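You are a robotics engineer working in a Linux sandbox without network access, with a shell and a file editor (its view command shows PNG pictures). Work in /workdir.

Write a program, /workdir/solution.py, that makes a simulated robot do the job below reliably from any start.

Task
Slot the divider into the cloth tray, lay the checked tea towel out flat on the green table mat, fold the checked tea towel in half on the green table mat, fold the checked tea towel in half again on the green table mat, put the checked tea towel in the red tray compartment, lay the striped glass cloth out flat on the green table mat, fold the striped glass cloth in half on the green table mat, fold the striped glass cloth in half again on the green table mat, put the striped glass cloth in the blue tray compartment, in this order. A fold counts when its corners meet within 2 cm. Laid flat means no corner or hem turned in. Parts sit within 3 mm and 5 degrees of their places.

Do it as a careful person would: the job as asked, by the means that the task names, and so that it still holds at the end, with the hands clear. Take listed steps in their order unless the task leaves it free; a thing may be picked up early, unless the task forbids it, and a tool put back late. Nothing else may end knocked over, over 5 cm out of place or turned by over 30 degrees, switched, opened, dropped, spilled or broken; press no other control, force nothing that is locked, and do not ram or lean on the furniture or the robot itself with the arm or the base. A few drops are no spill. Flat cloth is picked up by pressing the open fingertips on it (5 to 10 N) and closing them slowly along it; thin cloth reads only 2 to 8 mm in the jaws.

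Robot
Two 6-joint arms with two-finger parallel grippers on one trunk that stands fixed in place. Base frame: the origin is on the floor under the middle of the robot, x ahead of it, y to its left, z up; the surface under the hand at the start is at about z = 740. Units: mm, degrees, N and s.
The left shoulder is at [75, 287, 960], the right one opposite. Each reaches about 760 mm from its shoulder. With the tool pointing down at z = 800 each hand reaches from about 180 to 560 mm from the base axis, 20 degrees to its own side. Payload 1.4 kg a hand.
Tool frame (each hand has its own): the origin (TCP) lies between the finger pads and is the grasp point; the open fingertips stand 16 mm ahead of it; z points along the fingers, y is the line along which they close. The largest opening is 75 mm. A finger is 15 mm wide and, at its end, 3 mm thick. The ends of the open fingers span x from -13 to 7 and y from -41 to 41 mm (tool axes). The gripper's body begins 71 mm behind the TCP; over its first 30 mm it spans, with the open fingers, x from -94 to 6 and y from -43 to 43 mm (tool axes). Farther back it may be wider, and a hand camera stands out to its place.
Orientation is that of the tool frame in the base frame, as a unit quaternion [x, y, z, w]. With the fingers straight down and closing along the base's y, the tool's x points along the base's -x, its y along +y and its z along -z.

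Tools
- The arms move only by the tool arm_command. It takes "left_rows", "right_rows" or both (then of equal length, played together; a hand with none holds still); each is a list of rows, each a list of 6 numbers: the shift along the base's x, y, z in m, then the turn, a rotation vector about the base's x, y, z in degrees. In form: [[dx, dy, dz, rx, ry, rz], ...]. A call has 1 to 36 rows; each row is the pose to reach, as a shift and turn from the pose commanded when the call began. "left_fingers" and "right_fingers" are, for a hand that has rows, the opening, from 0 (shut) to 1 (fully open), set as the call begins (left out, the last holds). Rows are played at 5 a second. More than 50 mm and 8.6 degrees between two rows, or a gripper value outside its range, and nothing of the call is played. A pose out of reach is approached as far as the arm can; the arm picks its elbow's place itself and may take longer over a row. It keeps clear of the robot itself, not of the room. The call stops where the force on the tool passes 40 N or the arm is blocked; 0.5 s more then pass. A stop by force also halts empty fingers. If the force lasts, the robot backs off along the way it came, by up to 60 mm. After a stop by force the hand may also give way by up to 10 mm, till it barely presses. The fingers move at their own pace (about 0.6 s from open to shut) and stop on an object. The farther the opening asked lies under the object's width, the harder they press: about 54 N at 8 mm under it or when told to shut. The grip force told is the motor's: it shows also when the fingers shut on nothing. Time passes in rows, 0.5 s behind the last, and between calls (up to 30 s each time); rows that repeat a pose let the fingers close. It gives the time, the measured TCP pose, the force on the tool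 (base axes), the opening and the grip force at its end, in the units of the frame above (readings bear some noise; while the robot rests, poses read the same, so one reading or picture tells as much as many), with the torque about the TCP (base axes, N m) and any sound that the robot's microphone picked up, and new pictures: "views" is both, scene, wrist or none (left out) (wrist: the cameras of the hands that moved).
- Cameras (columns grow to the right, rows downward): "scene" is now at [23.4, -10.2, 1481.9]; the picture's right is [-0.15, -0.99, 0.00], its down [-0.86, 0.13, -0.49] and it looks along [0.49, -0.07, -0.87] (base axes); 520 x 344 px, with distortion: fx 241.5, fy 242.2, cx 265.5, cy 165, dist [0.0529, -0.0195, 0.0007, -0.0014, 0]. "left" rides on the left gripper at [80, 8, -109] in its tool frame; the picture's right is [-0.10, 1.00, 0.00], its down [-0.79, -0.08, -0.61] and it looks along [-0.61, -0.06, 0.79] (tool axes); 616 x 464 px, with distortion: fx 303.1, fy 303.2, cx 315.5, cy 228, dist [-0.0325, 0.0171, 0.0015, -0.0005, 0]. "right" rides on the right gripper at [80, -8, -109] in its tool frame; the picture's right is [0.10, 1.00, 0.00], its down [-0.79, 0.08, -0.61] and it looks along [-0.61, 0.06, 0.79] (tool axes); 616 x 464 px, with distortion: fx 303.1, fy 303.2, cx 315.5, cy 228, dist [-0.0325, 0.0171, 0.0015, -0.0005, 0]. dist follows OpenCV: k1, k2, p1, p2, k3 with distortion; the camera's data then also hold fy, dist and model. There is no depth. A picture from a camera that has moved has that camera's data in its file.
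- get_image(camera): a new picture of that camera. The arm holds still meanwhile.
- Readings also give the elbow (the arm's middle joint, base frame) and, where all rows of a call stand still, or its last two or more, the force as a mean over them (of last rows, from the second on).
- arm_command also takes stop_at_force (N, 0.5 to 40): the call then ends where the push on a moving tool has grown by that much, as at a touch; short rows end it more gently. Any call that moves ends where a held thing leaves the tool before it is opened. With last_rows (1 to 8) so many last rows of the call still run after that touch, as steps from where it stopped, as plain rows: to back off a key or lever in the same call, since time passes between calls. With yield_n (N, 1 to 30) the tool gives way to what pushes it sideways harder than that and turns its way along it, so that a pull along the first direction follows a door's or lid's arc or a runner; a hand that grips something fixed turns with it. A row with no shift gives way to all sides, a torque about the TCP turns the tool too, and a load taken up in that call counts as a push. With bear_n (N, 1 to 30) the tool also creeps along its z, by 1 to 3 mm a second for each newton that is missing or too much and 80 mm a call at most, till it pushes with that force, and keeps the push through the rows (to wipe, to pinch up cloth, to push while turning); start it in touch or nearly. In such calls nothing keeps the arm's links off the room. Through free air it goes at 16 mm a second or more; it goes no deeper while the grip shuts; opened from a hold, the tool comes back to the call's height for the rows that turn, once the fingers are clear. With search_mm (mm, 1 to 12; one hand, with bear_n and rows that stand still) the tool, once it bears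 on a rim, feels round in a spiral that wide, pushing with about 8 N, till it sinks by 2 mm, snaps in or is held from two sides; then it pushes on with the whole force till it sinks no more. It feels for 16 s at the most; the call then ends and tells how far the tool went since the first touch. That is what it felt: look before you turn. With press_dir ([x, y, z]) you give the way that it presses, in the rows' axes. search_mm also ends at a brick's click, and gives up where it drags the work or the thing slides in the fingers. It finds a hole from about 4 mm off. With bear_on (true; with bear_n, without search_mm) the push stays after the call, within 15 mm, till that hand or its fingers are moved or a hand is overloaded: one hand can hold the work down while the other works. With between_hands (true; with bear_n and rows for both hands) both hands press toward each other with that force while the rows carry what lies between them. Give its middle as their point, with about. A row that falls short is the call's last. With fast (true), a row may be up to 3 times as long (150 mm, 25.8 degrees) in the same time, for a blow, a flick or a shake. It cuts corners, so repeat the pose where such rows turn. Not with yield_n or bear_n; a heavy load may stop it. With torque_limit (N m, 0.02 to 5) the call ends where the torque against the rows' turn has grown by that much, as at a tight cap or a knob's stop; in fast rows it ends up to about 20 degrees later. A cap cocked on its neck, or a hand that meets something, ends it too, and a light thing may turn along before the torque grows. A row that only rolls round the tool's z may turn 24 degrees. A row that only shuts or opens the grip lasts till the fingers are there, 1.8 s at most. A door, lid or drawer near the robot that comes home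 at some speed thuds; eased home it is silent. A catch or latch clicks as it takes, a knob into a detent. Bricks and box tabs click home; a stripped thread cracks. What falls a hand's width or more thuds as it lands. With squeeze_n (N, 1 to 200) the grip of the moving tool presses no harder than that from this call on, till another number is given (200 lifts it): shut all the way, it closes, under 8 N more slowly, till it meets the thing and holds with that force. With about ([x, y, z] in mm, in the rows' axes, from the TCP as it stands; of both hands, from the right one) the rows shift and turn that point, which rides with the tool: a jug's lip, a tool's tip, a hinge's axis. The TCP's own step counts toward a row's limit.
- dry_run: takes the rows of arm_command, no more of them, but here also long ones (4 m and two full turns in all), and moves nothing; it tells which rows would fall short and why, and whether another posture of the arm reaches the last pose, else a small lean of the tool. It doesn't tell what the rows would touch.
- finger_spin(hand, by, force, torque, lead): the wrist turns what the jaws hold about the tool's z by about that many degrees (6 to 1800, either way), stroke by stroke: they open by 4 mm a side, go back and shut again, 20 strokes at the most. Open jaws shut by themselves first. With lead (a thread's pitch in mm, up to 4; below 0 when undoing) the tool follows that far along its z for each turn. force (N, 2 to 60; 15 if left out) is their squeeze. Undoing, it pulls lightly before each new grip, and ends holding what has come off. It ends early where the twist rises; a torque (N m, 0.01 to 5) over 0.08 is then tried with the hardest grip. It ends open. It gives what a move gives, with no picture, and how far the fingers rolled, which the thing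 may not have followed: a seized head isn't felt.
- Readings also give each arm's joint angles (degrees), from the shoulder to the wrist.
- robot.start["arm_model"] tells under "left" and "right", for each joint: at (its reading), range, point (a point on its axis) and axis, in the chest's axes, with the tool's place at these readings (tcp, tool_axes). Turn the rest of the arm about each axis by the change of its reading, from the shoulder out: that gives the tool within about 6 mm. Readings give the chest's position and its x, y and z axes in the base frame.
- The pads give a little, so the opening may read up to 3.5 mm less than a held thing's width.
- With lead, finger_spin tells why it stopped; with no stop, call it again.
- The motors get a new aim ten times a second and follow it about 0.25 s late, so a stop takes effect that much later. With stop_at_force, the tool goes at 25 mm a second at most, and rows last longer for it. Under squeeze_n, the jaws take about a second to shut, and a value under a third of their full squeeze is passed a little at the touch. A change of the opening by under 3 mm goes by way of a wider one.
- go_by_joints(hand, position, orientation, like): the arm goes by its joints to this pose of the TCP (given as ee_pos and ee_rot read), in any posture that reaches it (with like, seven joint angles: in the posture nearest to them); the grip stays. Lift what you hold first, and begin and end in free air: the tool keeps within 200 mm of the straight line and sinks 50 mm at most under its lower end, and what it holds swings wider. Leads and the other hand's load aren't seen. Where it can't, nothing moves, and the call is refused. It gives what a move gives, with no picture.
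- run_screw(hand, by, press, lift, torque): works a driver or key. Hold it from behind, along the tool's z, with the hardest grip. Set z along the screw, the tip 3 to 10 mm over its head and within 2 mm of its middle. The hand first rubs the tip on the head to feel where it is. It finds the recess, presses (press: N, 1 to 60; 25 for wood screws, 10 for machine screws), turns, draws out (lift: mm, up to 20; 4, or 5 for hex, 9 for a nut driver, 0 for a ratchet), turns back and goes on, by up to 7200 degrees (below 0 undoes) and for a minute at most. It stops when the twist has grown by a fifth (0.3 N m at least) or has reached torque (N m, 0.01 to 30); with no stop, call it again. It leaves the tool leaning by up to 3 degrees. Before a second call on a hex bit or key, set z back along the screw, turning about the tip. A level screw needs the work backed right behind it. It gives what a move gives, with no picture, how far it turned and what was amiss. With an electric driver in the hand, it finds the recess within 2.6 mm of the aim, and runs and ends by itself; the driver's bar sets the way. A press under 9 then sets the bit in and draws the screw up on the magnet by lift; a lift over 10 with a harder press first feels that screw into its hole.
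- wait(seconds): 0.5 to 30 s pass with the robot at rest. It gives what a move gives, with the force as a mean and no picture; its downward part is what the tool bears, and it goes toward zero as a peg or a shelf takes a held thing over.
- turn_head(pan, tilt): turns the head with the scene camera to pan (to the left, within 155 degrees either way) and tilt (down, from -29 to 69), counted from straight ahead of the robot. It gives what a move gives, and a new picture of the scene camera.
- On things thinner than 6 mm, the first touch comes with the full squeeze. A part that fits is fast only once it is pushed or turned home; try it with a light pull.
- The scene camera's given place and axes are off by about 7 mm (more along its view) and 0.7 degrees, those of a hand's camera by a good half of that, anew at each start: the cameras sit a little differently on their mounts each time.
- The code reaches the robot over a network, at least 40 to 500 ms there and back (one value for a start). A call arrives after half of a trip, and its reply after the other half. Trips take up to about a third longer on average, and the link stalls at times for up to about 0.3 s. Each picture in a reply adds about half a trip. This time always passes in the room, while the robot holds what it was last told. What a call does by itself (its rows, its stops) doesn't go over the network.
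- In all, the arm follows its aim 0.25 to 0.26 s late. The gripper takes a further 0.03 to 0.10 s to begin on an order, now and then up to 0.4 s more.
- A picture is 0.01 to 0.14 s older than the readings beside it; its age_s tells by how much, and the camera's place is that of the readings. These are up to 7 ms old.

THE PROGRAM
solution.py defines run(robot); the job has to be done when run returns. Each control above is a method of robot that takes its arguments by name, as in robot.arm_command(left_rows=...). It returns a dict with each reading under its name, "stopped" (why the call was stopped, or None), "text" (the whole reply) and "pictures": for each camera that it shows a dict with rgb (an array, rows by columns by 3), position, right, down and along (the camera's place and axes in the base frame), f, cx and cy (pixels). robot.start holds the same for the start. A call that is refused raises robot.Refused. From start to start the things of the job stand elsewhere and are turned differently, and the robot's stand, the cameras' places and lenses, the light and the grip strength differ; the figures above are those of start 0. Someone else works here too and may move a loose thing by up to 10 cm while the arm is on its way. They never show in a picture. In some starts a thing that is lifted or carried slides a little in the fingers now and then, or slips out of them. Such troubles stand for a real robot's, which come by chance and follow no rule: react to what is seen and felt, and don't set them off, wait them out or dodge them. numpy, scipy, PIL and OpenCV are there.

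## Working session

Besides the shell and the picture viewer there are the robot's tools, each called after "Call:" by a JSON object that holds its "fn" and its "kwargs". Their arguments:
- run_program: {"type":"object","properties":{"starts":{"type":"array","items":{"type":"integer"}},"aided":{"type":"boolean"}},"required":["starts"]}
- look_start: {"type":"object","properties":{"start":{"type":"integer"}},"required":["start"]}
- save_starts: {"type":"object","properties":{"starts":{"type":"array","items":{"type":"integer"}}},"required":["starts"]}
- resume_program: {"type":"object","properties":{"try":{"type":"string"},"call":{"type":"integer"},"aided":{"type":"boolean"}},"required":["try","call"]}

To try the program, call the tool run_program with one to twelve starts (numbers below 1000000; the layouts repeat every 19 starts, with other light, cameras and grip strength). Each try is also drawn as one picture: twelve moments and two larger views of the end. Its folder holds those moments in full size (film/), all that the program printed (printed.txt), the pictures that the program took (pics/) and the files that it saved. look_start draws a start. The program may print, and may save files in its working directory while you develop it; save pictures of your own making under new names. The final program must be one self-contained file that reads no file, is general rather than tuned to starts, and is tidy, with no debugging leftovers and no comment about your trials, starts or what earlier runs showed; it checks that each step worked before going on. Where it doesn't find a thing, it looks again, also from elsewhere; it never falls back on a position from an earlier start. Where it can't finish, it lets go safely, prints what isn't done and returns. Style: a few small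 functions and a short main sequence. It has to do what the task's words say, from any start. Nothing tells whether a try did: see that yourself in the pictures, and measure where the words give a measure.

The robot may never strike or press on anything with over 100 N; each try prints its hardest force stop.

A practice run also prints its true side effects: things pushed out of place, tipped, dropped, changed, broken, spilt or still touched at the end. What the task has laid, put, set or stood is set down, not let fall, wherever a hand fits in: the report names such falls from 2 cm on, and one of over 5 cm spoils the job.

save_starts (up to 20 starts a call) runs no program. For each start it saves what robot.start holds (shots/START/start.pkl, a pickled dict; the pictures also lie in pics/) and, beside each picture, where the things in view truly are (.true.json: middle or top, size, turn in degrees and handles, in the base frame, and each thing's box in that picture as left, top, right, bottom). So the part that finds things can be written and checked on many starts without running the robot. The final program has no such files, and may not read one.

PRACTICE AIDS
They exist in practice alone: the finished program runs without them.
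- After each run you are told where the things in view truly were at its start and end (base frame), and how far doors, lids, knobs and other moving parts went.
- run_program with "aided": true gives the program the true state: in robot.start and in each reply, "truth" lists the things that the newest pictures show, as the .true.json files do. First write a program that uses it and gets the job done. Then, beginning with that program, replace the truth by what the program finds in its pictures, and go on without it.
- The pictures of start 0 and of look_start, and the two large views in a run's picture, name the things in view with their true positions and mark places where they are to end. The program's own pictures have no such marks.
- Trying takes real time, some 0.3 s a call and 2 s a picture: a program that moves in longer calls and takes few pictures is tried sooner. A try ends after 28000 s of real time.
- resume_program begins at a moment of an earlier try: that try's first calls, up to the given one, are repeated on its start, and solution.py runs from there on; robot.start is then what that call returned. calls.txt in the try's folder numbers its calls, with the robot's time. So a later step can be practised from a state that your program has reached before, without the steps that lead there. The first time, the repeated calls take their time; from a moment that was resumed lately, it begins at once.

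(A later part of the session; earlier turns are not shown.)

```bash
cd /workdir; cat dev/p3_cloth.py dev/p4_fold.py
```

```text
# ---------------------------------------------------------------- seeing cloth

def closed(mask, radius):
    return ndi.distance_transform_edt(ndi.distance_transform_edt(~mask) <= radius) > radius


def cloth_mask(plan, mat, colour):
    """The cloth of that colour: on the mat all that is not green, beside it what its pattern spans."""
    beside_tray = (plan.places - mat[0]) @ unit(mat[1] - mat[0]) > -30
    own = blobs(dyed(plan.rgb, colour) & beside_tray, 60 / plan.step ** 2)
    other = blobs(dyed(plan.rgb, "blue" if colour == "red" else "red") & beside_tray, 60 / plan.step ** 2)
    mask = closed(own, 24 / plan.step) | within(mat, plan.places, 4) & ~is_green(plan.rgb) & plan.seen
    if other.any():
        mask &= ndi.distance_transform_edt(~own) < ndi.distance_transform_edt(~other)
    labels, count = ndi.label(ndi.binary_opening(mask, iterations=2))
    votes = np.bincount(labels[own], minlength=count + 2)[1:]
    return ndi.binary_fill_holes(labels == 1 + votes.argmax()) if votes.max() * plan.step ** 2 > 1500 else None


def four_corners(border):
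    """The widest quadrangle within a border, anticlockwise, with blurred corners sharpened."""
    hull = cv2.convexHull(border.astype(np.float32))[:, 0].astype(float)
    cross = hull[:, None, 0] * hull[:, 1] - hull[:, None, 1] * hull[:, 0]
    areas = cross[:, :, None] + cross[None] + cross.T[:, None]
    i, j = np.unravel_index(np.ptp(areas, axis=2).argmax(), cross.shape)
    corners = hull[[i, areas[i, j].argmin(), j, areas[i, j].argmax()]]
    sharp = corners.copy()
    for k, corner in enumerate(corners):
        distances, lines = np.linalg.norm(border - corner, axis=1), []
        sides = [unit(corners[(k + turn_by) % 4] - corner) for turn_by in (-1, 1)]
        for side, other in (sides, sides[::-1]):
            run = border[(distances > 10) & (distances < 45) & ((border - corner) @ (side - other) > 0)]
            if len(run) > 5:
                normal = np.linalg.svd(run - run.mean(0))[2][1]
                lines.append(np.r_[normal, normal @ run.mean(0)])
        if len(lines) == 2:
            meeting = np.linalg.lstsq(np.array(lines)[:, :2], np.array(lines)[:, 2], rcond=None)[0]
            if np.linalg.norm(meeting - corner) < 8:
                sharp[k] = meeting
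    return sharp


def matched(corners, goal):
    """The corners in the order of the goal's."""
    return max((np.roll(corners, k, 0) for k in range(4)), key=lambda c: ((c - c.mean(0)) * (goal - goal.mean(0))).sum())


def yaw_of(corners):
    return heading(corners[0] + corners[1] - corners[2] - corners[3] - left_of(corners[1] + corners[2] - corners[0] - corners[3]))


def sides_of(corners):
    """Lengths of the far, left, near and right sides."""
    return np.linalg.norm(np.roll(corners, -1, 0) - corners, axis=1)


class Shape:
    """A cloth's outline on the table; its corners run anticlockwise from the far right one."""

    def __init__(self, plan, mask, mat):
        self.border, self.area = plan.border(mask), mask.sum() * plan.step ** 2
        self.middle, self.on_mat = plan.places[mask].mean(0), within(mat, plan.places[mask]).mean()
        self.corners = matched(four_corners(self.border), mat)

    def depths(self, points):
        """How far the points lie inside the outline."""
        return np.array([cv2.pointPolygonTest(self.border.astype(np.float32), tuple(map(float, p)), True) for p in points])

    def fit(self, size):
        """The rectangle of that size that hugs the outline best, and by how much each side falls short of it."""
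        def outside(pose):
            local = (self.border[::3] - pose[:2]) @ np.array([towards(pose[2]), towards(pose[2] + 90)]).T
            return (np.abs(local) - np.divide(size, 2)).max(1)

        pose = least_squares(lambda x: np.where((d := outside(x)) > 0, d, -3 * np.log1p(np.abs(d) / 3)),
                             np.r_[self.corners.mean(0), yaw_of(self.corners)], diff_step=None, x_scale=[1, 1, 0.3]).x
        corners = rectangle(pose, pose[2], size)
        return corners, np.array([-self.depths(np.linspace(corners[k], corners[(k + 1) % 4], 25)) for k in range(4)])

    def span(self, a, b):
        """Where the line through two points leaves the cloth."""
        along = unit(b - a)
        reach = ((self.border - a) @ along)[np.abs((self.border - a) @ left_of(along)) < 10]
        return a + along * (reach.min() + 2), a + along * (reach.max() - 2)
# ---------------------------------------------------------------- handling cloth

FAR, NEAR = [1, 0], [2, 3]                          # pairs of corners, the left one first


def tip(xy, height, axes, push=0.0):
    """A pose given by its fingertips and their height over the mat."""
    return at(xy, MAT_Z + height) - axes @ TIP, axes, push


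def stance(arm, xy, yaw=None, lean=0):
    """The most upright axes, from that lean on, with both fingertips level that reach a spot on the table."""
    for tried in range(lean, 48, 3):
        axes = facing(arm.bearing(xy) if yaw is None else yaw, tried)
        if arm.reaches(*tip(xy, 0, axes)[:2]):
            return axes
    raise Mishap("a spot on the cloth is out of reach")


def rolled(arm, axes, angle):
    """The axes with the wrist swung to its own side, away from the other arm."""
    return turn([-arm.sign * angle, 0, 0]) @ axes


def touch(rig, spots, opening, push, roll=0):
    """Sets the open fingertips of {arm: (xy, axes)} on the cloth."""
    rig.move({arm: [tip(xy, 75, rolled(arm, axes, roll)), tip(xy, 25, axes)] for arm, (xy, axes) in spots.items()},
             fingers=dict.fromkeys(spots, opening), squeeze_n=200)
    rig.move({arm: [tip(xy, 8, axes)] for arm, (xy, axes) in spots.items()}, speed=50, hold=1)
    aims = {arm: xy + (arm.aim[0] - arm.pose[0])[:2] for arm, (xy, _) in spots.items()}
    rig.move({arm: [tip(aims[arm], 2, axes, push)] for arm, (_, axes) in spots.items()}, speed=50, hold=1)


def check_hold(arms):
    if any(arm.width < 0.45 for arm in arms):
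        raise Mishap("the fingers hold no cloth")


def pinch(rig, spots, opening=50, roll=0, least=1.0):
    """Bunches the cloth between the fingers, at least so thick."""
    for push in (7, 10):
        touch(rig, spots, opening, push, roll)
        rig.grip(dict.fromkeys(spots, 0), squeeze=6, rows=8 if opening > 55 else 6)
        rig.grip(dict.fromkeys(spots, 0), squeeze=50)
        spots = {arm: spot for arm, spot in spots.items() if arm.width < least}
        if not spots:
            return
        rig.grip(dict.fromkeys(spots, opening))
    raise Mishap("the fingers catch too little cloth")


def sweep_off(rig, arms, way):
    """Eases the fingers open and draws them off a fold, upwards and along `way`."""
    poses = {arm: arm.aim for arm in arms}
    for ahead, height, opening, speed in ((6, 0, 18, 30), (36, 22, 18, 60), (42, 60, 45, 100)):
        rig.move({arm: [(place + at(ahead * way, height), axes)] for arm, (place, axes) in poses.items()},
                 speed=speed, hold=int(height == 0), fingers=dict.fromkeys(arms, opening))


def unpinch(rig, spots, opening, ways):
    """Presses the pinches of {arm: (xy, axes)} down and opens them out along their ways."""
    rig.move({arm: [tip(xy, 1, axes, 5)] for arm, (xy, axes) in spots.items()}, speed=50, hold=1)
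    rig.move({arm: [tip(xy + ways[arm], 1, axes, 5)] for arm, (xy, axes) in spots.items()},
             speed=120, hold=3, fingers=dict.fromkeys(spots, opening), squeeze_n=200)


def inset(corners, k, depth):
    return corners[k] + depth * (unit(corners[(k + 1) % 4] - corners[k]) + unit(corners[k - 1] - corners[k]))


def fetch(rig, corners, goal):
    """Draws the cloth towards the goal by its leading corner, along its diagonal at the last."""
    k = ((goal - goal.mean(0)) @ (goal.mean(0) - corners.mean(0))).argmax()
    start, end = inset(corners, k, 16 if DBG.slide else 22), inset(goal, k, 10 if DBG.slide else 20)
    bend = np.array([start[0], end[1] + np.clip(start[1] - end[1], *np.multiply([-0.8, 0.8], abs(end[0] - start[0])))])
    way = np.vstack([np.linspace(start, bend, 5), np.linspace(bend, end, 7)[1:]])
    arm = rig.left if np.linalg.norm(start - rig.right.points[0, :2]) > 590 else rig.right
    way = [xy for xy in way if np.linalg.norm(xy - arm.points[0, :2]) < 620] or [start]
    axes = stance(arm, start)
    if DBG.slide:
        touch(rig, {arm: (start, axes)}, 8, 5)
        rig.move({arm: [tip(xy, 0, axes, 5) for xy in way]}, speed=110, hold=1)
        rig.move({arm: [raised(arm.pose, 40)]}, speed=100)
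        return
    pinch(rig, {arm: (start, axes)})
    rig.move({arm: [tip(start, 20, axes)] + [tip(xy, 25, axes) for xy in way] + [tip(way[-1], 4, axes)]}, speed=150, hold=1)
    rig.grip({arm: 40})


def stroke(rig, ways, push=4):
    """Slides the cloth under the fingertips, {arm: (from, to)}."""
    axes = {arm: stance(arm, max(way, key=lambda xy: np.linalg.norm(xy - arm.points[0, :2])), arm.bearing(way[0]))
            for arm, way in ways.items()}
    touch(rig, {arm: (way[0], axes[arm]) for arm, way in ways.items()}, 8, push)
    rig.move({arm: [tip(way[1], 0, axes[arm], push)] for arm, way in ways.items()}, speed=70, hold=1)
    rig.move({arm: [raised(arm.pose, 40)] for arm in ways}, speed=100)


def smooth(rig, corners, goal):
    """Strokes the two corners that are the most amiss to their places, and a little outwards."""
    amiss = goal - corners
    need = np.linalg.norm(amiss, axis=1) + (amiss * (goal - goal.mean(0))).sum(1) / 250
    pair = max((NEAR, FAR, [1, 3], [2, 0]), key=lambda pair: need[pair].sum())
    stroke(rig, {arm: (inset(corners, k, 12), inset(goal, k, 11) + unit(amiss[k]) * min(4, np.linalg.norm(amiss[k]) / 2)
                       + 7 * unit(goal[k] - goal[other])) for arm, k, other in zip(rig.arms, pair, pair[::-1])})


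def hang(rig, corners, goal, pair):
    """Lifts the cloth clear by two neighbouring corners and trails it down flat; by the far ones, in over the table's edge."""
    ahead, depth = unit(goal[0] - goal[3]), np.linalg.norm(goal[0] - goal[3]) - 20
    way, spots, ends = ahead if pair == FAR else -ahead, {}, {}
    for arm, k, other in zip(rig.arms, pair, pair[::-1]):
        along = unit(corners[other] - corners[k])
        inward = left_of(along) * np.sign(left_of(along) @ (corners.mean(0) - corners[k]))
        spots[arm] = (xy := corners[k] + 38 * along + 24 * inward), stance(arm, xy, wrap(heading(inward), 180), 12)
        ends[arm] = goal[k] - 51 * arm.sign * left_of(ahead) - 20 * way

    def carry(*steps, **options):
        rig.move({arm: [tip(xy - back * way, height, facing(heading(ahead), lean)) for back, height, lean in steps]
                  for arm, xy in ends.items()}, **options)
        check_hold(ends)

    pinch(rig, spots, 40)
    rig.move({arm: [raised(arm.aim, 60)] for arm in ends}, speed=100)
    if pair == FAR:
        carry((0.6 * depth, depth + 40, 20), speed=170)
        carry((depth + 80, depth + 50, 12), (depth + 80, depth - 65, 12), (0.4 * depth, 50, 45), (50, 25, 45), (8, 10, 45), speed=150)
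    else:
        carry((0.5 * depth, depth + 40, 12), speed=170)
        carry((depth + 30, depth + 30, 12), (depth, depth - 15, 12), (0.4 * depth, 50, 12), (50, 25, 0), (8, 10, 0), speed=150)
    axes = facing(heading(ahead), 45 if pair == FAR else 0)
    unpinch(rig, {arm: (xy, axes) for arm, xy in ends.items()}, 48, {arm: 22 * arm.sign * left_of(ahead) + 4 * way for arm in ends})
    rig.move({arm: [raised(arm.pose, 25), raised(arm.pose, 70)] for arm in ends}, speed=100, fingers=dict.fromkeys(ends, 60))


def fold_sideways(rig, shape, size):
    """Lifts the cloth by the ends of its middle line, which runs away from the robot, and lays it down doubled."""
    left, right, corners = rig.left, rig.right, shape.corners
    near, far = shape.span(corners[2:].mean(0), corners[:2].mean(0))
    along, lay = unit(far - near), -left_of(unit(far - near))
    near, far = near + 26 * along + DBG.o[0] * lay, far - 24 * along + DBG.o[1] * lay
    spots = {right: (far, stance(right, far, heading(along), 30)), left: (near, stance(left, near, heading(along), 24))}
    drop = size[1] / 2 - 14

    def carry(*steps, **options):
        rig.move({arm: [tip(xy + (ahead - drop / 2) * lay - arm.sign * spread * along, height, rolled(arm, axes, rolls[arm is right]))
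                        for ahead, height, spread, *rolls in steps] for arm, (xy, axes) in spots.items()}, **options)
        check_hold(spots)

    pinch(rig, {right: spots[right]}, 44)
    rig.move({right: [tip(far, 5, spots[right][1]), tip(far, 8, rolled(right, spots[right][1], 30))]})
    pinch(rig, {left: spots[left]}, 44, roll=10)
    carry((drop / 2, 25, 0, 15, 25), (drop / 2, 50, 2, 15, 25), (drop / 2, drop + 22, 2, 15, 25), (-18, drop + 22, 2, 15, 25),
          speed=100, hold=3)
    carry((12, drop - 10, 2, 15, 25), (0.78 * drop, 0.25 * drop, 2, 10, 30), (drop + 2, 12, 2, 3, 40), (drop + 12, 8, 0, 0, 40),
          speed=80, hold=1)
    sweep_off(rig, spots, lay)


def fold_crossways(rig, shape, size):
    """Lifts the doubled cloth by the ends of its middle line, hands facing each other, and trails it down towards the robot."""
    ends = shape.span(shape.corners[1:3].mean(0), shape.corners[[0, 3]].mean(0))
    along, lay = unit(ends[1] - ends[0]), -left_of(unit(ends[1] - ends[0]))
    depth, lean = (24, 24) if size[1] > 180 else (18, 38)
    spots = {arm: (xy := end + arm.sign * depth * along + DBG.o[2] * lay, stance(arm, xy, heading(arm.sign * along), lean))
             for arm, end in zip(rig.arms, ends)}
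    drop, last = size[0] / 2 - 36, np.mean(ends, 0)[0] - (rig.mat_centre[0] - MAT_SIZE[0] / 2 + 75)
    first = last - drop - 15

    def carry(*steps, **options):
        rig.move({arm: [tip(xy + ahead * lay - arm.sign * spread * along, height, turn(tilt * at(left_of(lay), 0)) @ axes)
                        for ahead, height, spread, tilt in steps] for arm, (xy, axes) in spots.items()}, **options)
        check_hold(spots)

    pinch(rig, spots, 72, least=2.5)
    DBG.both(rig, "pinch2")  #DBG
    carry((0, 25, 0, 0), (0, 50, 4, 0), (0, drop + 25, 4, 10), (first - 110, drop + 25, 4, 30), speed=100, hold=2)
    DBG.all3(rig, "hang2")  #DBG
    carry((first - 110, drop + 5, 4, 30), (first, drop - 20, 4, 30), (first + 0.4 * drop, 0.6 * drop, 4, 38),
          (first + 0.8 * drop, 0.28 * drop, 4, 45), (last - 8, 12, 4, 45), (last, 9, 0, 45), speed=70, hold=1)
    sweep_off(rig, spots, lay)


def slide(rig, corners, middle, yaw):
    """Slides the folded cloth over the mat under the right hand's spread fingertips."""
    arm, start = rig.right, corners.mean(0)
    axes = stance(arm, max(start, middle, key=lambda xy: np.linalg.norm(xy - arm.points[0, :2])), yaw)
    touch(rig, {arm: (start, turn([0, 0, yaw_of(corners) - yaw]) @ axes)}, 70, 4)
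    rig.move({arm: [tip(middle + 6 * unit(middle - start), 2, axes, 4)]}, speed=70, hold=1)
    rig.move({arm: [raised(arm.pose, 50)]}, speed=100)


def draw_in(rig, corners, place, yaw):
    """Takes the folded cloth by the middle of its right edge and draws it over the tray's wall to its place."""
    arm, edge, way = rig.right, corners[[0, 3]].mean(0), towards(yaw - 90)
    outward = towards(yaw_of(corners) - 90)
    end = place + way * (np.linalg.norm(edge - corners.mean(0)) - 35)
    axes = stance(arm, end, yaw)
    first = turn(5 * at(left_of(outward), 0)) @ stance(arm, edge, yaw_of(corners), round(np.degrees(np.arccos(-axes[2, 2]))))
    touch(rig, {arm: (edge - 16 * outward, first)}, 48, 7)
    for opening in (40, 32, 24, 16, 8):                 # the finger on the cloth stays put, so the layers do not roll
        rig.play({arm: [tip(edge - (40 - opening / 2) * outward, 2, first, 7)]}, hold=1, fingers={arm: opening}, squeeze_n=200)
    rig.grip({arm: 0}, squeeze=50)
    start = edge - 38 * outward
    rig.move({arm: [tip(start, 20, first), tip(start + 45 * outward, 85, axes), tip(end - 130 * way, 85, axes)]}, speed=90)
    check_hold([arm])
    rig.move({arm: [tip(end - 30 * way, 60, axes), tip(end, 30, axes), tip(end, 14, axes)]}, speed=90, hold=1)
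    rig.grip({arm: 22})
    rig.move({arm: [tip(end + 20 * way, 16, axes), tip(end + 22 * way, 75, axes)]}, speed=60)
```

```bash
cd /workdir; cat dev/p5_job.py; echo ------; cat dev/e28.py; echo ------; cat dev/exp.py; echo -----; cat dev/dbg.py; echo ----; cat dev/build.py
```

```text
# ---------------------------------------------------------------- the job

def see(rig, colour, wide=False):
    """The outline of the cloth of that colour, with the hands out of the way."""
    def finder(view):
        plan = Plan(view)
        mask = cloth_mask(plan, rig.mat, colour)
        DBG.top(view, "top", res=1.6, box=(250, 740, -290, 330))  #DBG
        return None if mask is None else Shape(plan, mask, rig.mat)

    rig.park(wide=wide)
    return search(rig, finder, colour + " cloth", rig.left)


def let_go(rig):
    """Sets down on the mat what the fingers hold, and opens them."""
    tips = {arm: arm.aim[0] + arm.aim[1] @ TIP for arm in rig.arms if 0.45 < arm.width < 15}
    if tips and max(place[2] for place in tips.values()) > MAT_Z + 15:
        middle = np.mean(list(tips.values()), 0)
        shift = np.clip(middle[:2], rig.mat_centre - [60, 60], rig.mat_centre + [-20, 60]) - middle[:2]
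        rig.play({arm: [tip(place[:2] + shift / 2, max(place[2] - MAT_Z, 90), facing(0, 12)), tip(place[:2] + shift, 12, facing(0, 24))]
                  for arm, place in tips.items()}, speed=120, hold=1)
    rig.grip(dict.fromkeys(rig.arms, 40))


def attempt(rig, step, *arguments):
    done = succeeds(step, rig, *arguments)
    if not done:
        let_go(rig)
    return done


def lay_flat(rig, colour, size):
    """Works on the cloth till it lies flat by the mat's near edge; gives its outline."""
    goal = rectangle(rig.mat_centre + ((size[0] - MAT_SIZE[0]) / 2 + 30) * towards(rig.mat_yaw), rig.mat_yaw, size)
    pairs, faults = [FAR, NEAR], []
    for step in range(20):
        shape = see(rig, colour, wide=step == 0)
        corners, short = shape.fit(size)
        placed = np.linalg.norm(corners - goal, axis=1).max() < 20 and within(rig.mat, corners, 4).all()
        fault = max(short.max(), (np.tile(size[::-1], 2) - sides_of(shape.corners)).max())
        DBG.say("flat?", colour, f"on {shape.on_mat:.2f} area {shape.area / np.prod(size):.2f}", short.max(1), sides_of(shape.corners), (corners - goal).mean(0), yaw_of(corners), placed)  #DBG
        if placed and fault < 9 + len(faults):
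            return shape
        if shape.on_mat < 0.5:
            attempt(rig, fetch, shape.corners, goal + [0.18 * (goal.mean(0) - shape.middle)[0], size[1] / 3 - 90])
        elif len(faults) < 2 or len(faults) < 6 and (fault < 20 or fault < faults[-2] - 10):
            faults.append(fault)
            attempt(rig, smooth, shape.corners, corners if placed else goal)
        else:
            attempt(rig, hang, shape.corners, goal, pairs[0])
            pairs, faults = pairs[::-1], []
    raise Trouble("it would not lie flat")


def fold_twice(rig, colour, size):
    """Lays the cloth flat and folds it twice; gives its outline."""
    shape = lay_flat(rig, colour, size)
    DBG.mark(rig, "flat" + colour)  #DBG
    for fold, share in ((fold_sideways, (1, 0.5)), (fold_crossways, (0.5, 1))):
        if not attempt(rig, fold, shape, size):
            raise Trouble("a fold failed")
        shape, size = see(rig, colour), np.multiply(size, share)
        DBG.folded(rig, colour, shape, size, share)  #DBG
    return shape


def put_away(rig, colour, shape, free):
    """Brings the folded cloth level with its compartment and draws it in."""
    rig.park(wide=True)
    tray = search(rig, lambda view: spot_tray(view, rig.mat_yaw, free), "tray", rig.right)
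    place, yaw = (tray[0] + tray[1][:, 0] * FLOOR_AT[colour])[:2], heading(tray[1][:, 0])
    if abs((shape.middle - place) @ towards(yaw)) > 25:
        attempt(rig, slide, shape.corners, place + 290 * towards(yaw + 90), yaw)
        shape = see(rig, colour)
    if not attempt(rig, draw_in, shape.corners, place, yaw):
        raise Trouble("it is not in its compartment")
    DBG.over(rig, place, "put")  #DBG


def run(robot):
    robot = DBG.wrap(robot)  #DBG
    rig, left_to_do = Rig(robot), ["the divider", "the checked tea towel", "the striped glass cloth"]
    try:
        rig.park(wide=True)
        find_mat(rig)
        for arm in rig.arms:
            calibrate(rig, arm)
            rig.park(wide=True)
        DBG.mark(rig, "cal")  #DBG
        slot_divider(rig)
        left_to_do.pop(0)
        for size, free in (((300, 400), ("red", "blue")), ((280, 280), ("blue",))):
            put_away(rig, free[0], fold_twice(rig, free[0], size), free)
            left_to_do.pop(0)
    except Trouble as trouble:
        let_go(rig)
        print(f"Not done: {', '.join(left_to_do)} ({trouble}).")
        DBG.say("TROUBLE", trouble)  #DBG
    rig.park(wide=True)
------
exec(open('/workdir/dev/exp.py').read())
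import dbg
def cross(rig,shape,size,opening=72,push=7,soft=6,hard=50,dl=24,dr=24,lean=24,sp=4,whole=False,seq=False):
    ends = shape.span(shape.corners[1:3].mean(0), shape.corners[[0, 3]].mean(0))
    along, lay = unit(ends[1] - ends[0]), -left_of(unit(ends[1] - ends[0]))
    if size[1]<180: lean=max(lean,38); dl-=6; dr-=6
    spots = {arm: (xy := end + arm.sign * depth * along + 2 * lay, stance(arm, xy, heading(arm.sign * along), lean)) for arm, end, depth in zip(rig.arms, ends,(dl,dr))}
    drop, last = size[0] / 2 - opening/2, np.mean(ends, 0)[0] - (rig.mat_centre[0] - MAT_SIZE[0] / 2 + 75)
    first = last - drop - 15
    def carry(*steps, **options):
        rig.move({arm: [tip(xy + ahead * lay - arm.sign * spread * along, height, turn(tilt * at(left_of(lay), 0)) @ axes) for ahead, height, spread, tilt in steps] for arm, (xy, axes) in spots.items()}, **options)
    ims=[]
    def pic(arms=(rig.left,)): ims.extend([rig.look(a).rgb[30:270,175:455] for a in arms])
    touch(rig,spots,opening,push)
    if seq: pic()
    rig.grip(dict.fromkeys(spots, 0), squeeze=soft, rows=8); w=[a.width for a in spots]
    if seq: pic()
    if hard!=soft: rig.grip(dict.fromkeys(spots, 0), squeeze=hard)
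    if seq: pic()
    carry((0, 22, 0, 0),(0, 55, sp, 0),speed=100,hold=1); pic(); ims.append(dbg.topview(rig.look(),res=1.5,box=(300,660,-220,100)))
    DBG.img(f'seq_o{opening}p{push}s{soft}h{hard}d{dl}',np.hstack(ims)); DBG.say('PINCH',opening,push,soft,hard,dl,w,[a.width for a in spots])
    if not whole:
        carry((0,8,0,0),speed=80); unpinch(rig,spots,opening,dict.fromkeys(spots,np.zeros(2))); rig.move({a:[raised(a.pose,50)] for a in spots},speed=100); return
    carry((0, drop + 25, sp, 10),(first - 110, drop + 25, sp, 30), speed=100, hold=2)
    crop(rig,'hang')
    carry((first - 110, drop + 5, sp, 30), (first, drop - 20, sp, 30), (first + 0.4 * drop, 0.6 * drop, sp, 38),
          (first + 0.8 * drop, 0.28 * drop, sp, 45), (last - 8, 12, sp, 45), (last, 9, 0, 45), speed=70, hold=1)
    sweep_off(rig, spots, lay)

def stretch(rig,colour,size,goal):
    for k in range(3):
        shape=see(rig,colour); s=sides_of(shape.corners); DBG.say('stretch',s)
        if min(s[1],s[3])>size[0]-9 or k==2: break
        c=shape.corners; a=unit(goal[0]-goal[3]); f=.7 if s[1]<s[3]-10 else .3 if s[3]<s[1]-10 else .5; ways={}
        for arm,(l,r),o,lean,roll in ((rig.left,(2,3),-a,24,15),(rig.right,(1,0),a,30,25)):
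            e=f*c[l]+(1-f)*c[r]-16*o; g=f*goal[l]+(1-f)*goal[r]-8*o; ways[arm]=(e,g,rolled(arm,stance(arm,g if o is a else e,0,lean),roll))
        touch(rig,{arm:(w[0],w[2]) for arm,w in ways.items()},8,4)
        rig.move({arm:[tip(w[1],0,w[2],4)] for arm,w in ways.items()},speed=70,hold=1); rig.move({arm:[raised(arm.pose,40)] for arm in ways},speed=100)
    return shape
def side(rig,shape,size,yaw,opening,o=(2,1)):
    left, right, corners = rig.left, rig.right, shape.corners
    near, far = shape.span(corners[2:].mean(0), corners[:2].mean(0))
    along, lay = unit(far - near), -left_of(unit(far - near))
    near, far = near + 26 * along + o[0] * lay, far - 24 * along + o[1] * lay
    spots = {right: (far, stance(right, far, heading(along)+yaw, 30)), left: (near, stance(left, near, heading(along)+yaw, 24))}
    drop = size[1] / 2 - 14
    def carry(*steps, **options):
        rig.move({arm: [tip(xy + (ahead - drop / 2) * lay - arm.sign * spread * along, height, rolled(arm, turn([0,0,-yaw])@axes, rolls[arm is right]))
                        for ahead, height, spread, *rolls in steps] for arm, (xy, axes) in spots.items()}, **options)
        check_hold(spots)
    pinch(rig, {right: spots[right]}, opening)
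    rig.move({right: [tip(far, 5, spots[right][1]), tip(far, 8, rolled(right, spots[right][1], 30))]})
    pinch(rig, {left: spots[left]}, opening, roll=10)
    carry((drop / 2, 25, 0, 15, 25), (drop / 2, 50, 2, 15, 25), (drop / 2, .5*drop, 2, 15, 25),speed=100,hold=2)
    DBG.top(rig.look(),'tent1',res=1.5,box=(300,660,-240,180)); DBG.say('TENT1',[a.pose[0]+a.pose[1]@TIP for a in rig.arms],near,far)
    carry((drop / 2, drop + 22, 2, 15, 25), (-18, drop + 22, 2, 15, 25),speed=100, hold=3)
    carry((12, drop - 10, 2, 15, 25), (0.78 * drop, 0.25 * drop, 2, 10, 30), (drop + 2, 12, 2, 3, 40), (drop + 12, 8, 0, 0, 40),speed=80, hold=1)
    sweep_off(rig, spots, lay)
KS=[dict(),dict(push=12,soft=10),dict(opening=50),dict(soft=7,hard=12),dict(dl=36),dict(opening=50,push=12,soft=10,hard=15,dl=32)]
@guarded
def run(robot):
    V=DBG.variant(12,'t'); rig=begin(robot); DBG.say('VARIANT',V); slot_divider(rig)
    for n,(colour,free) in enumerate((('red',('red','blue')),('blue',('blue',)))):
        size=SIZES[colour]; DBG.slide=n
        shape=lay_flat(rig,colour,size); DBG.mark(rig,'flat'+colour)
        yaw,opening=(0,10,-10)[(V+n)%3],(44,37)[V//3%2]; DBG.say('SIDE',yaw,opening)
        attempt(rig,side,shape,size,yaw,opening); size=np.multiply(size,(1,.5))
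        shape=see(rig,colour); goal=report('half',shape,size); over(rig,goal.mean(0),f'half_y{yaw}o{opening}',rig.left,(175,135),420,1.); rig.park()
        for k in range(3):
            try: cross(rig,shape,size,**KS[(V+k+3*n)%6]); shape=stretch(rig,colour,size,goal)
            except Mishap as m: DBG.say('MISHAP',m); let_go(rig); shape=see(rig,colour)
        cross(rig,shape,size,whole=True,**KS[(V+3+3*n+V//6)%6])
        shape=see(rig,colour); q=report('quarter',shape,size*(.5,1)); over(rig,q.mean(0),'quarter')
        try: put_away(rig,colour,shape,free)
        except Trouble as t: DBG.say('TROUBLE',t); let_go(rig)
------
SIZES={'red':(300,400),'blue':(280,280)}
def cu_pose(arm,xy,d,lo=-20):
    for lean in range(lo,60,4):
        ax=facing(arm.bearing(xy),lean); cam=ax@arm.mount[1]
        place=at(xy,MAT_Z)-cam@unit([0,-0.26,1])*d-ax@arm.mount[0]
        if arm.reaches(place,ax): break
    return place,ax
def over(rig,xy,name,arm=None,r=135,d=340,res=1.):
    arm=arm or rig.right
    rig.play({arm:[raised(arm.aim,40),cu_pose(arm,xy,d)]},hold=2,fingers={arm:75},speed=240)
    rx,ry=np.broadcast_to(r,2)
    DBG.top(rig.look(arm),name,res=res,z=745,box=(int(xy[0])-rx,int(xy[0])+rx,int(xy[1])-ry,int(xy[1])+ry))
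def begin(robot):
    rig=Rig(DBG.wrap(robot)); DBG.watch=''
    rig.park(wide=True); find_mat(rig)
    for a in rig.arms: calibrate(rig,a); rig.park(wide=True)
    DBG.mark(rig,'cal'); return rig
def guarded(f):
    def g(robot):
        try: f(robot)
        except Exception:
            import traceback; DBG.say('CRASH',traceback.format_exc()[-900:])
    return g
def crop(rig,name,box=(170,50,380,230)):
    v=rig.look(); DBG.img(name,cv2.resize(v.rgb[box[1]:box[3],box[0]:box[2]],None,fx=1.6,fy=1.6,interpolation=cv2.INTER_CUBIC))
def report(name,shape,size):
    c,short=shape.fit(size); out=(np.abs((shape.border-c.mean(0))@np.array([towards(yaw_of(c)),towards(yaw_of(c)+90)]).T)-np.divide(size,2)).max(0)
    DBG.say('FOLD',name,f'area {shape.area/np.prod(size):.2f}',short.max(1),'out',out,sides_of(shape.corners),c.mean(0),yaw_of(c)); return c
def put(rig,q,tray,colour,mode,o=48,outside=8):
    R=rig.right; c=(tray[0]+tray[1][:,0]*FLOOR_AT[colour])[:2]; yaw=heading(tray[1][:,0]); y0=yaw_of(q)
    s=sides_of(q); size=(s[1]+s[3])/2,(s[0]+s[2])/2; G=rectangle(c,yaw,size)
    w={'A':[.5,0,0,.5],'E':[.5,0,0,.5],'C':[.5,0,0,.5],'B':[0,0,.5,.5],'D':[0,0,0,1]}[mode]
    e=np.dot(w,q); out=unit(e-q.mean(0)); inner=o-outside+(14 if mode=='D' else 0)
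    a=e-out*(inner-o/2); g=np.dot(w,G); lay=unit(g-c); L=2*np.linalg.norm(g-c)-inner
    if mode=='C': lay=-lay; g=2*c-g
    b=g-lay*(inner-5); hy=heading(out)+90
    lean=next(l for l in range(0,48,3) if R.reaches(*tip(b,10,facing(hy+yaw-y0,l))[:2]) or l==45) if mode!='B' else 0
    ax=stance(R,a,hy,lean); bx=turn([0,0,yaw-y0])@ax
    DBG.say('PUT',mode,a,b,lean,L)
    pinch(rig,{R:(a,turn(5*np.r_[left_of(out),0])@ax)},o,least=2.5)
    if mode=='A':
        rig.move({R:[tip(a,20,ax),tip(a+45*out+[(b-a)[0]*.4,0],85,ax),tip(b-130*lay,85,bx),tip(b-30*lay,60,bx),tip(b,30,bx),tip(b,14,bx)]},speed=90,hold=1)
    else:
        rig.move({R:[tip(a,20,ax),tip(a-out*L*.6,L*.8,ax),tip(a-out*L*.7,L+85,ax)]},speed=100)
        rig.move({R:[tip(b-lay*(L-5),L+85,bx),tip(b-lay*(L-5),L+25,bx)]},speed=120,hold=3); crop(rig,'hang'+mode,(250,40,460,220))
        rig.move({R:[tip(b-lay*(L-10),L,bx),tip(b-lay*L*.25,L*.28+5,bx),tip(b-5*lay,20,bx),tip(b,13,bx)]},speed=80,hold=1)
    rig.grip({R:22}); rig.move({R:[(R.aim[0]+at(20*lay,2),R.aim[1]),(R.aim[0]+at(22*lay,60),R.aim[1])]},speed=60)
    over(rig,c,'put'+mode)
def both(rig,name):
    DBG.img(name,np.hstack([rig.look(a).rgb[0:400,130:500] for a in rig.arms]))
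def tilted(axes,lay,a): return turn(a*np.r_[left_of(lay),0])@axes
def corner_cu(rig,xy,name):
    L=rig.left; rig.play({L:[raised(L.aim,40),cu_pose(L,xy,200,10)]},hold=2,fingers={L:75},speed=240)
    DBG.top(rig.look(L),name,res=.45,z=744,box=(int(xy[0])-60,int(xy[0])+60,int(xy[1])-60,int(xy[1])+60))
def again(robot,run):
    rig=DBG.resume(robot,globals(),run,'cal'); DBG.watch=''; DBG.n=500; rig.take(robot.start)
    for a in rig.arms: a.told,a.aim,a.push,a.adrift=a.reading,a.pose,0.,True
    rig.park(); return rig
def off(rig,arms,lay,mode=0):
    base={a:a.aim for a in arms}
    def go(steps,**k): rig.move({a:[(p+at(d*lay,z),ax) for d,z in steps] for a,(p,ax) in base.items()},**k)
    go([(6,0)],speed=30,hold=1,fingers=dict.fromkeys(arms,18)); go([(36,22)],speed=60); go([(42,60)],speed=100,fingers=dict.fromkeys(arms,45))
def wtops(rig,name,c,rx=190,ry=150,res=1.):
    import dbg; ims=[]
    for a in rig.arms:
        v=rig.look(a); im=dbg.topview(v,z=743,res=res,box=(int(c[0])-rx,int(c[0])+rx,int(c[1])-ry,int(c[1])+ry))
        for b in rig.arms:
            p=b.pose[0]+b.pose[1]@TIP; cv2.drawMarker(im,(int((int(c[1])+ry-p[1])/res),int((int(c[0])+rx-p[0])/res)),(255,255,0),1,9)
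        ims.append(im)
    DBG.img(name,np.hstack(ims))
def all3(rig,name):
    ims=[rig.look(a).rgb for a in rig.arms]; v=rig.look(); h=cv2.resize(v.rgb[30:250,130:380],None,fx=464/220,fy=464/220,interpolation=cv2.INTER_CUBIC)
    DBG.img(name,np.hstack(ims+[h[:464]]))
def folded(rig,colour,shape,size,share):
    n='half' if share[0]==1 else 'quarter'
    q=report(n,shape,size)
    if n=='half': over(rig,q.mean(0),'half',rig.left,(175,135),420,1.3)
    else: over(rig,q.mean(0),'quarter')
    rig.park(); DBG.mark(rig,n+colour)
DBG.folded=folded; DBG.over=over; DBG.both=both; DBG.all3=all3; DBG.watch=''
def back(robot):
    import glob,pickle
    def cost(f):
        st=pickle.load(open(f,'rb'))
        return abs(st['t']*.984-robot.start['t'])/3+sum(np.abs(a['reading'][0]-robot.start[a['side']+'_ee_pos']).sum() for a in st['arms'])
    f=min(glob.glob('/workdir/runs/04[7-9]*/m_*.pkl')+glob.glob('/workdir/runs/0[5-9]*/m_*.pkl')+glob.glob('/workdir/runs/1*/m_*.pkl'),key=cost)
    run,name=f.split('/')[-2],f.split('/')[-1][2:-4]
    rig=DBG.resume(robot,globals(),run,name); DBG.say('FROM',run,name,cost(f)); print(run,name); DBG.watch=''; return rig,name
-----
import pickle, sys, os, time, cv2, numpy as np
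np.set_printoptions(precision=1,suppress=True,linewidth=200)
class Proxy:
    def __init__(s,robot,d): s._r=robot; s._d=d; s.start=robot.start; s.Refused=robot.Refused
    def __getattr__(s,n):
        f=getattr(s._r,n)
        def g(**k):
            s._d.n+=1
            r=f(**k)
            if 't' in r: s._d.t=r['t']
            if r.get('truth'): s._d.truth.update({t['name']:t for t in r['truth']})
            return r
        return g
class Dbg:
    def __init__(s): s.n=0; s.t=0; s.truth={}; s.f=None; s.t0=time.time(); s.k=0
    def wrap(s,robot):
        s.f=open('log.txt','w'); s.truth.update({t['name']:t for t in robot.start.get('truth',[])}); return Proxy(robot,s)
    def say(s,*a):
        print(f'[{s.n} {s.t:.0f}s]',*[np.round(x,2) if isinstance(x,float) else x for x in a],file=s.f or sys.stdout,flush=True)
    def keep(s,name,o):
        if s.f: pickle.dump(o,open(f'k_{name}.pkl','wb'))
    def img(s,name,rgb):
        if s.f: cv2.imwrite(f'x_{s.n:03d}_{name}.png',np.ascontiguousarray(rgb[...,::-1]))
        else: s.last=rgb
    def moved(s,rig,arms,reply):
        k=2
        while sys._getframe(k).f_code.co_name in('move','carry','go','<lambda>'): k+=1
        who=sys._getframe(k).f_code.co_name
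        if who in('grip','park','jump'): who=sys._getframe(k+1).f_code.co_name+'.'+who
        s.say('  .',who,*[f"|{a.side[0]} {a.pose[0]} e{a.pose[0]-a.aim[0]} Fz{a.force[2]:.0f} w{a.width} t{np.degrees(a.pose[1][2,1]):.1f}" for a in arms],reply['stopped'] or '')
        extra=[l for l in reply['text'].split('\n') if not l.startswith(('left_','right_','chest','head','t:','stops so')) and 'joints allow' not in l]
        if extra: s.say('    !',extra)
    def view(s,rig,name,view):
        if not s.f: return
        pickle.dump(dict(view.__dict__,truth=dict(s.truth),mat=rig.mat),open(f'v_{s.n:03d}_{name}.pkl','wb')); s.img(name,view.rgb)
        c=[f"{n[:7]} {np.array(t['corners']).astype(int).tolist()} top {t['top_z']}" for n,t in s.truth.items() if 'corners' in t and n[:7] in getattr(s,'watch','checked striped')]
        if c: s.say('  pic',name,*c)
    def gaps(s,dye):
        t=s.truth.get({'red':'checked tea towel','blue':'striped glass cloth'}[dye])
        if not t: return ''
        c=np.array(t['corners'])[:,:2]; d=np.linalg.norm(c[:,None]-c,axis=2)
        pr=min((((0,1),(2,3)),((0,3),(1,2))),key=lambda p:d[p[0]]+d[p[1]])
        return f"TRUE pairs {[(c[a]-c[b]).astype(int).tolist() for a,b in pr]} all {d.max():.0f} top {t['top_z']} c {c.astype(int).tolist()}"
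    def box(s,view,rays,corners):
        im=np.ascontiguousarray(view.rgb.copy())
        for i in range(8):
            for j in (1,2,4):
                if not i&j: cv2.polylines(im,[np.round(view.pixels(np.linspace(corners[i],corners[i+j],12))*16).astype(np.int32)],False,(0,255,255),1,cv2.LINE_8,4)
        for u,v in view.pixels(view.place+100*rays@view.axes.T).round().astype(int): im[v%im.shape[0],u%im.shape[1]]=(255,0,255)
        s.img('box',im)
    def mark(s,rig,name,**more):
        rig.take(rig.robot.wait(seconds=.5))
        st=dict(arms=[dict(a.__dict__) for a in rig.arms],rig={k:v for k,v in rig.__dict__.items() if k not in('robot','arms','left','right')},n=s.n,more=more,t=s.t)
        pickle.dump(st,open(f'm_{name}.pkl','wb')); s.say('MARK',name,'call',s.n,f'real {time.time()-s.t0:.0f}')
    def resume(s,robot,G,run,name):
        st=pickle.load(open(f'/workdir/runs/{run}/m_{name}.pkl','rb'))
        rig=G['Rig'].__new__(G['Rig']); rig.robot=s.wrap(robot); rig.__dict__.update(st['rig']); s.n=st['n']; s.t=st['t']
        s.say('resume',robot.start.get('t'),st['t'],robot.start.get('left_ee_pos'),st['arms'][0]['reading'][0],robot.start.get('right_ee_pos'),st['arms'][1]['reading'][0])
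        rig.arms=tuple(G['Arm'].__new__(G['Arm']) for _ in range(2))
        for a,d in zip(rig.arms,st['arms']): a.push=0.; a.adrift=False; a.__dict__.update(d)
        rig.left,rig.right=rig.arms; s.more=st['more']
        return rig
DBG=Dbg()
def topview(view,z=741,res=1.5,box=(250,880,-300,450)):
    X,Y=np.meshgrid(np.arange(box[1],box[0],-res),np.arange(box[3],box[2],-res),indexing='ij')
    uv=view.pixels(np.c_[X.ravel(),Y.ravel(),np.full(X.size,z)]).reshape(*X.shape,2).astype(np.float32)
    im=cv2.remap(view.rgb,uv[...,0],uv[...,1],cv2.INTER_CUBIC)
    for x in range(300,box[1],100):
        for y in range(-600,box[3],100):
            u,v=int((box[3]-y)/res),int((box[1]-x)/res); cv2.drawMarker(im,(u,v),(0,0,0),0,5)
    return im
Dbg.top=lambda s,view,name='top',**k: s.img(name,topview(view,**k))
Dbg.shot=lambda s,rig,arm=None: rig.look(arm)
def variant(n,tag):
    for k in range(1000):
        try: os.close(os.open(f'/workdir/dev/lock/{tag}_{k}',os.O_CREAT|os.O_EXCL)); return k%n
        except FileExistsError: pass
Dbg.variant=lambda s,n,tag: variant(n,tag)
Dbg.hook=lambda s,*a: None

def wtops(s,rig,name,c,rx=190,ry=150,res=1.):
    ims=[]
    for a in rig.arms:
        v=rig.look(a); im=topview(v,z=743,res=res,box=(int(c[0])-rx,int(c[0])+rx,int(c[1])-ry,int(c[1])+ry))
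        for b in rig.arms:
            p=b.pose[0]+b.pose[1]@np.array([7,0,16.]); cv2.drawMarker(im,(int((int(c[1])+ry-p[1])/res),int((int(c[0])+rx-p[0])/res)),(255,255,0),1,9)
        ims.append(im)
    s.img(name,np.hstack(ims))
Dbg.wtops=wtops
Dbg.o=[0,0,0]
----
import sys,glob,re
parts=sorted(glob.glob('/workdir/dev/p[0-9]_*.py'))
if sys.argv[1]=='final':
    s='\n\n'.join(open(p).read() for p in parts)
    s=''.join(l for l in s.splitlines(True) if '#DBG' not in l)
    open('/workdir/solution.py','w').write(s)
else:
    s='\n\n'.join(open(p).read() for p in parts)
    s="import sys; sys.path.insert(0,'/workdir/dev')\nfrom dbg import DBG\n"+s
    open('/workdir/dev/full.py','w').write(s)
    if sys.argv[1]!='lib':
        if sys.argv[1]!='dev': s+='\n\n'+open(sys.argv[1]).read()
        open('/workdir/solution.py','w').write(s)
```

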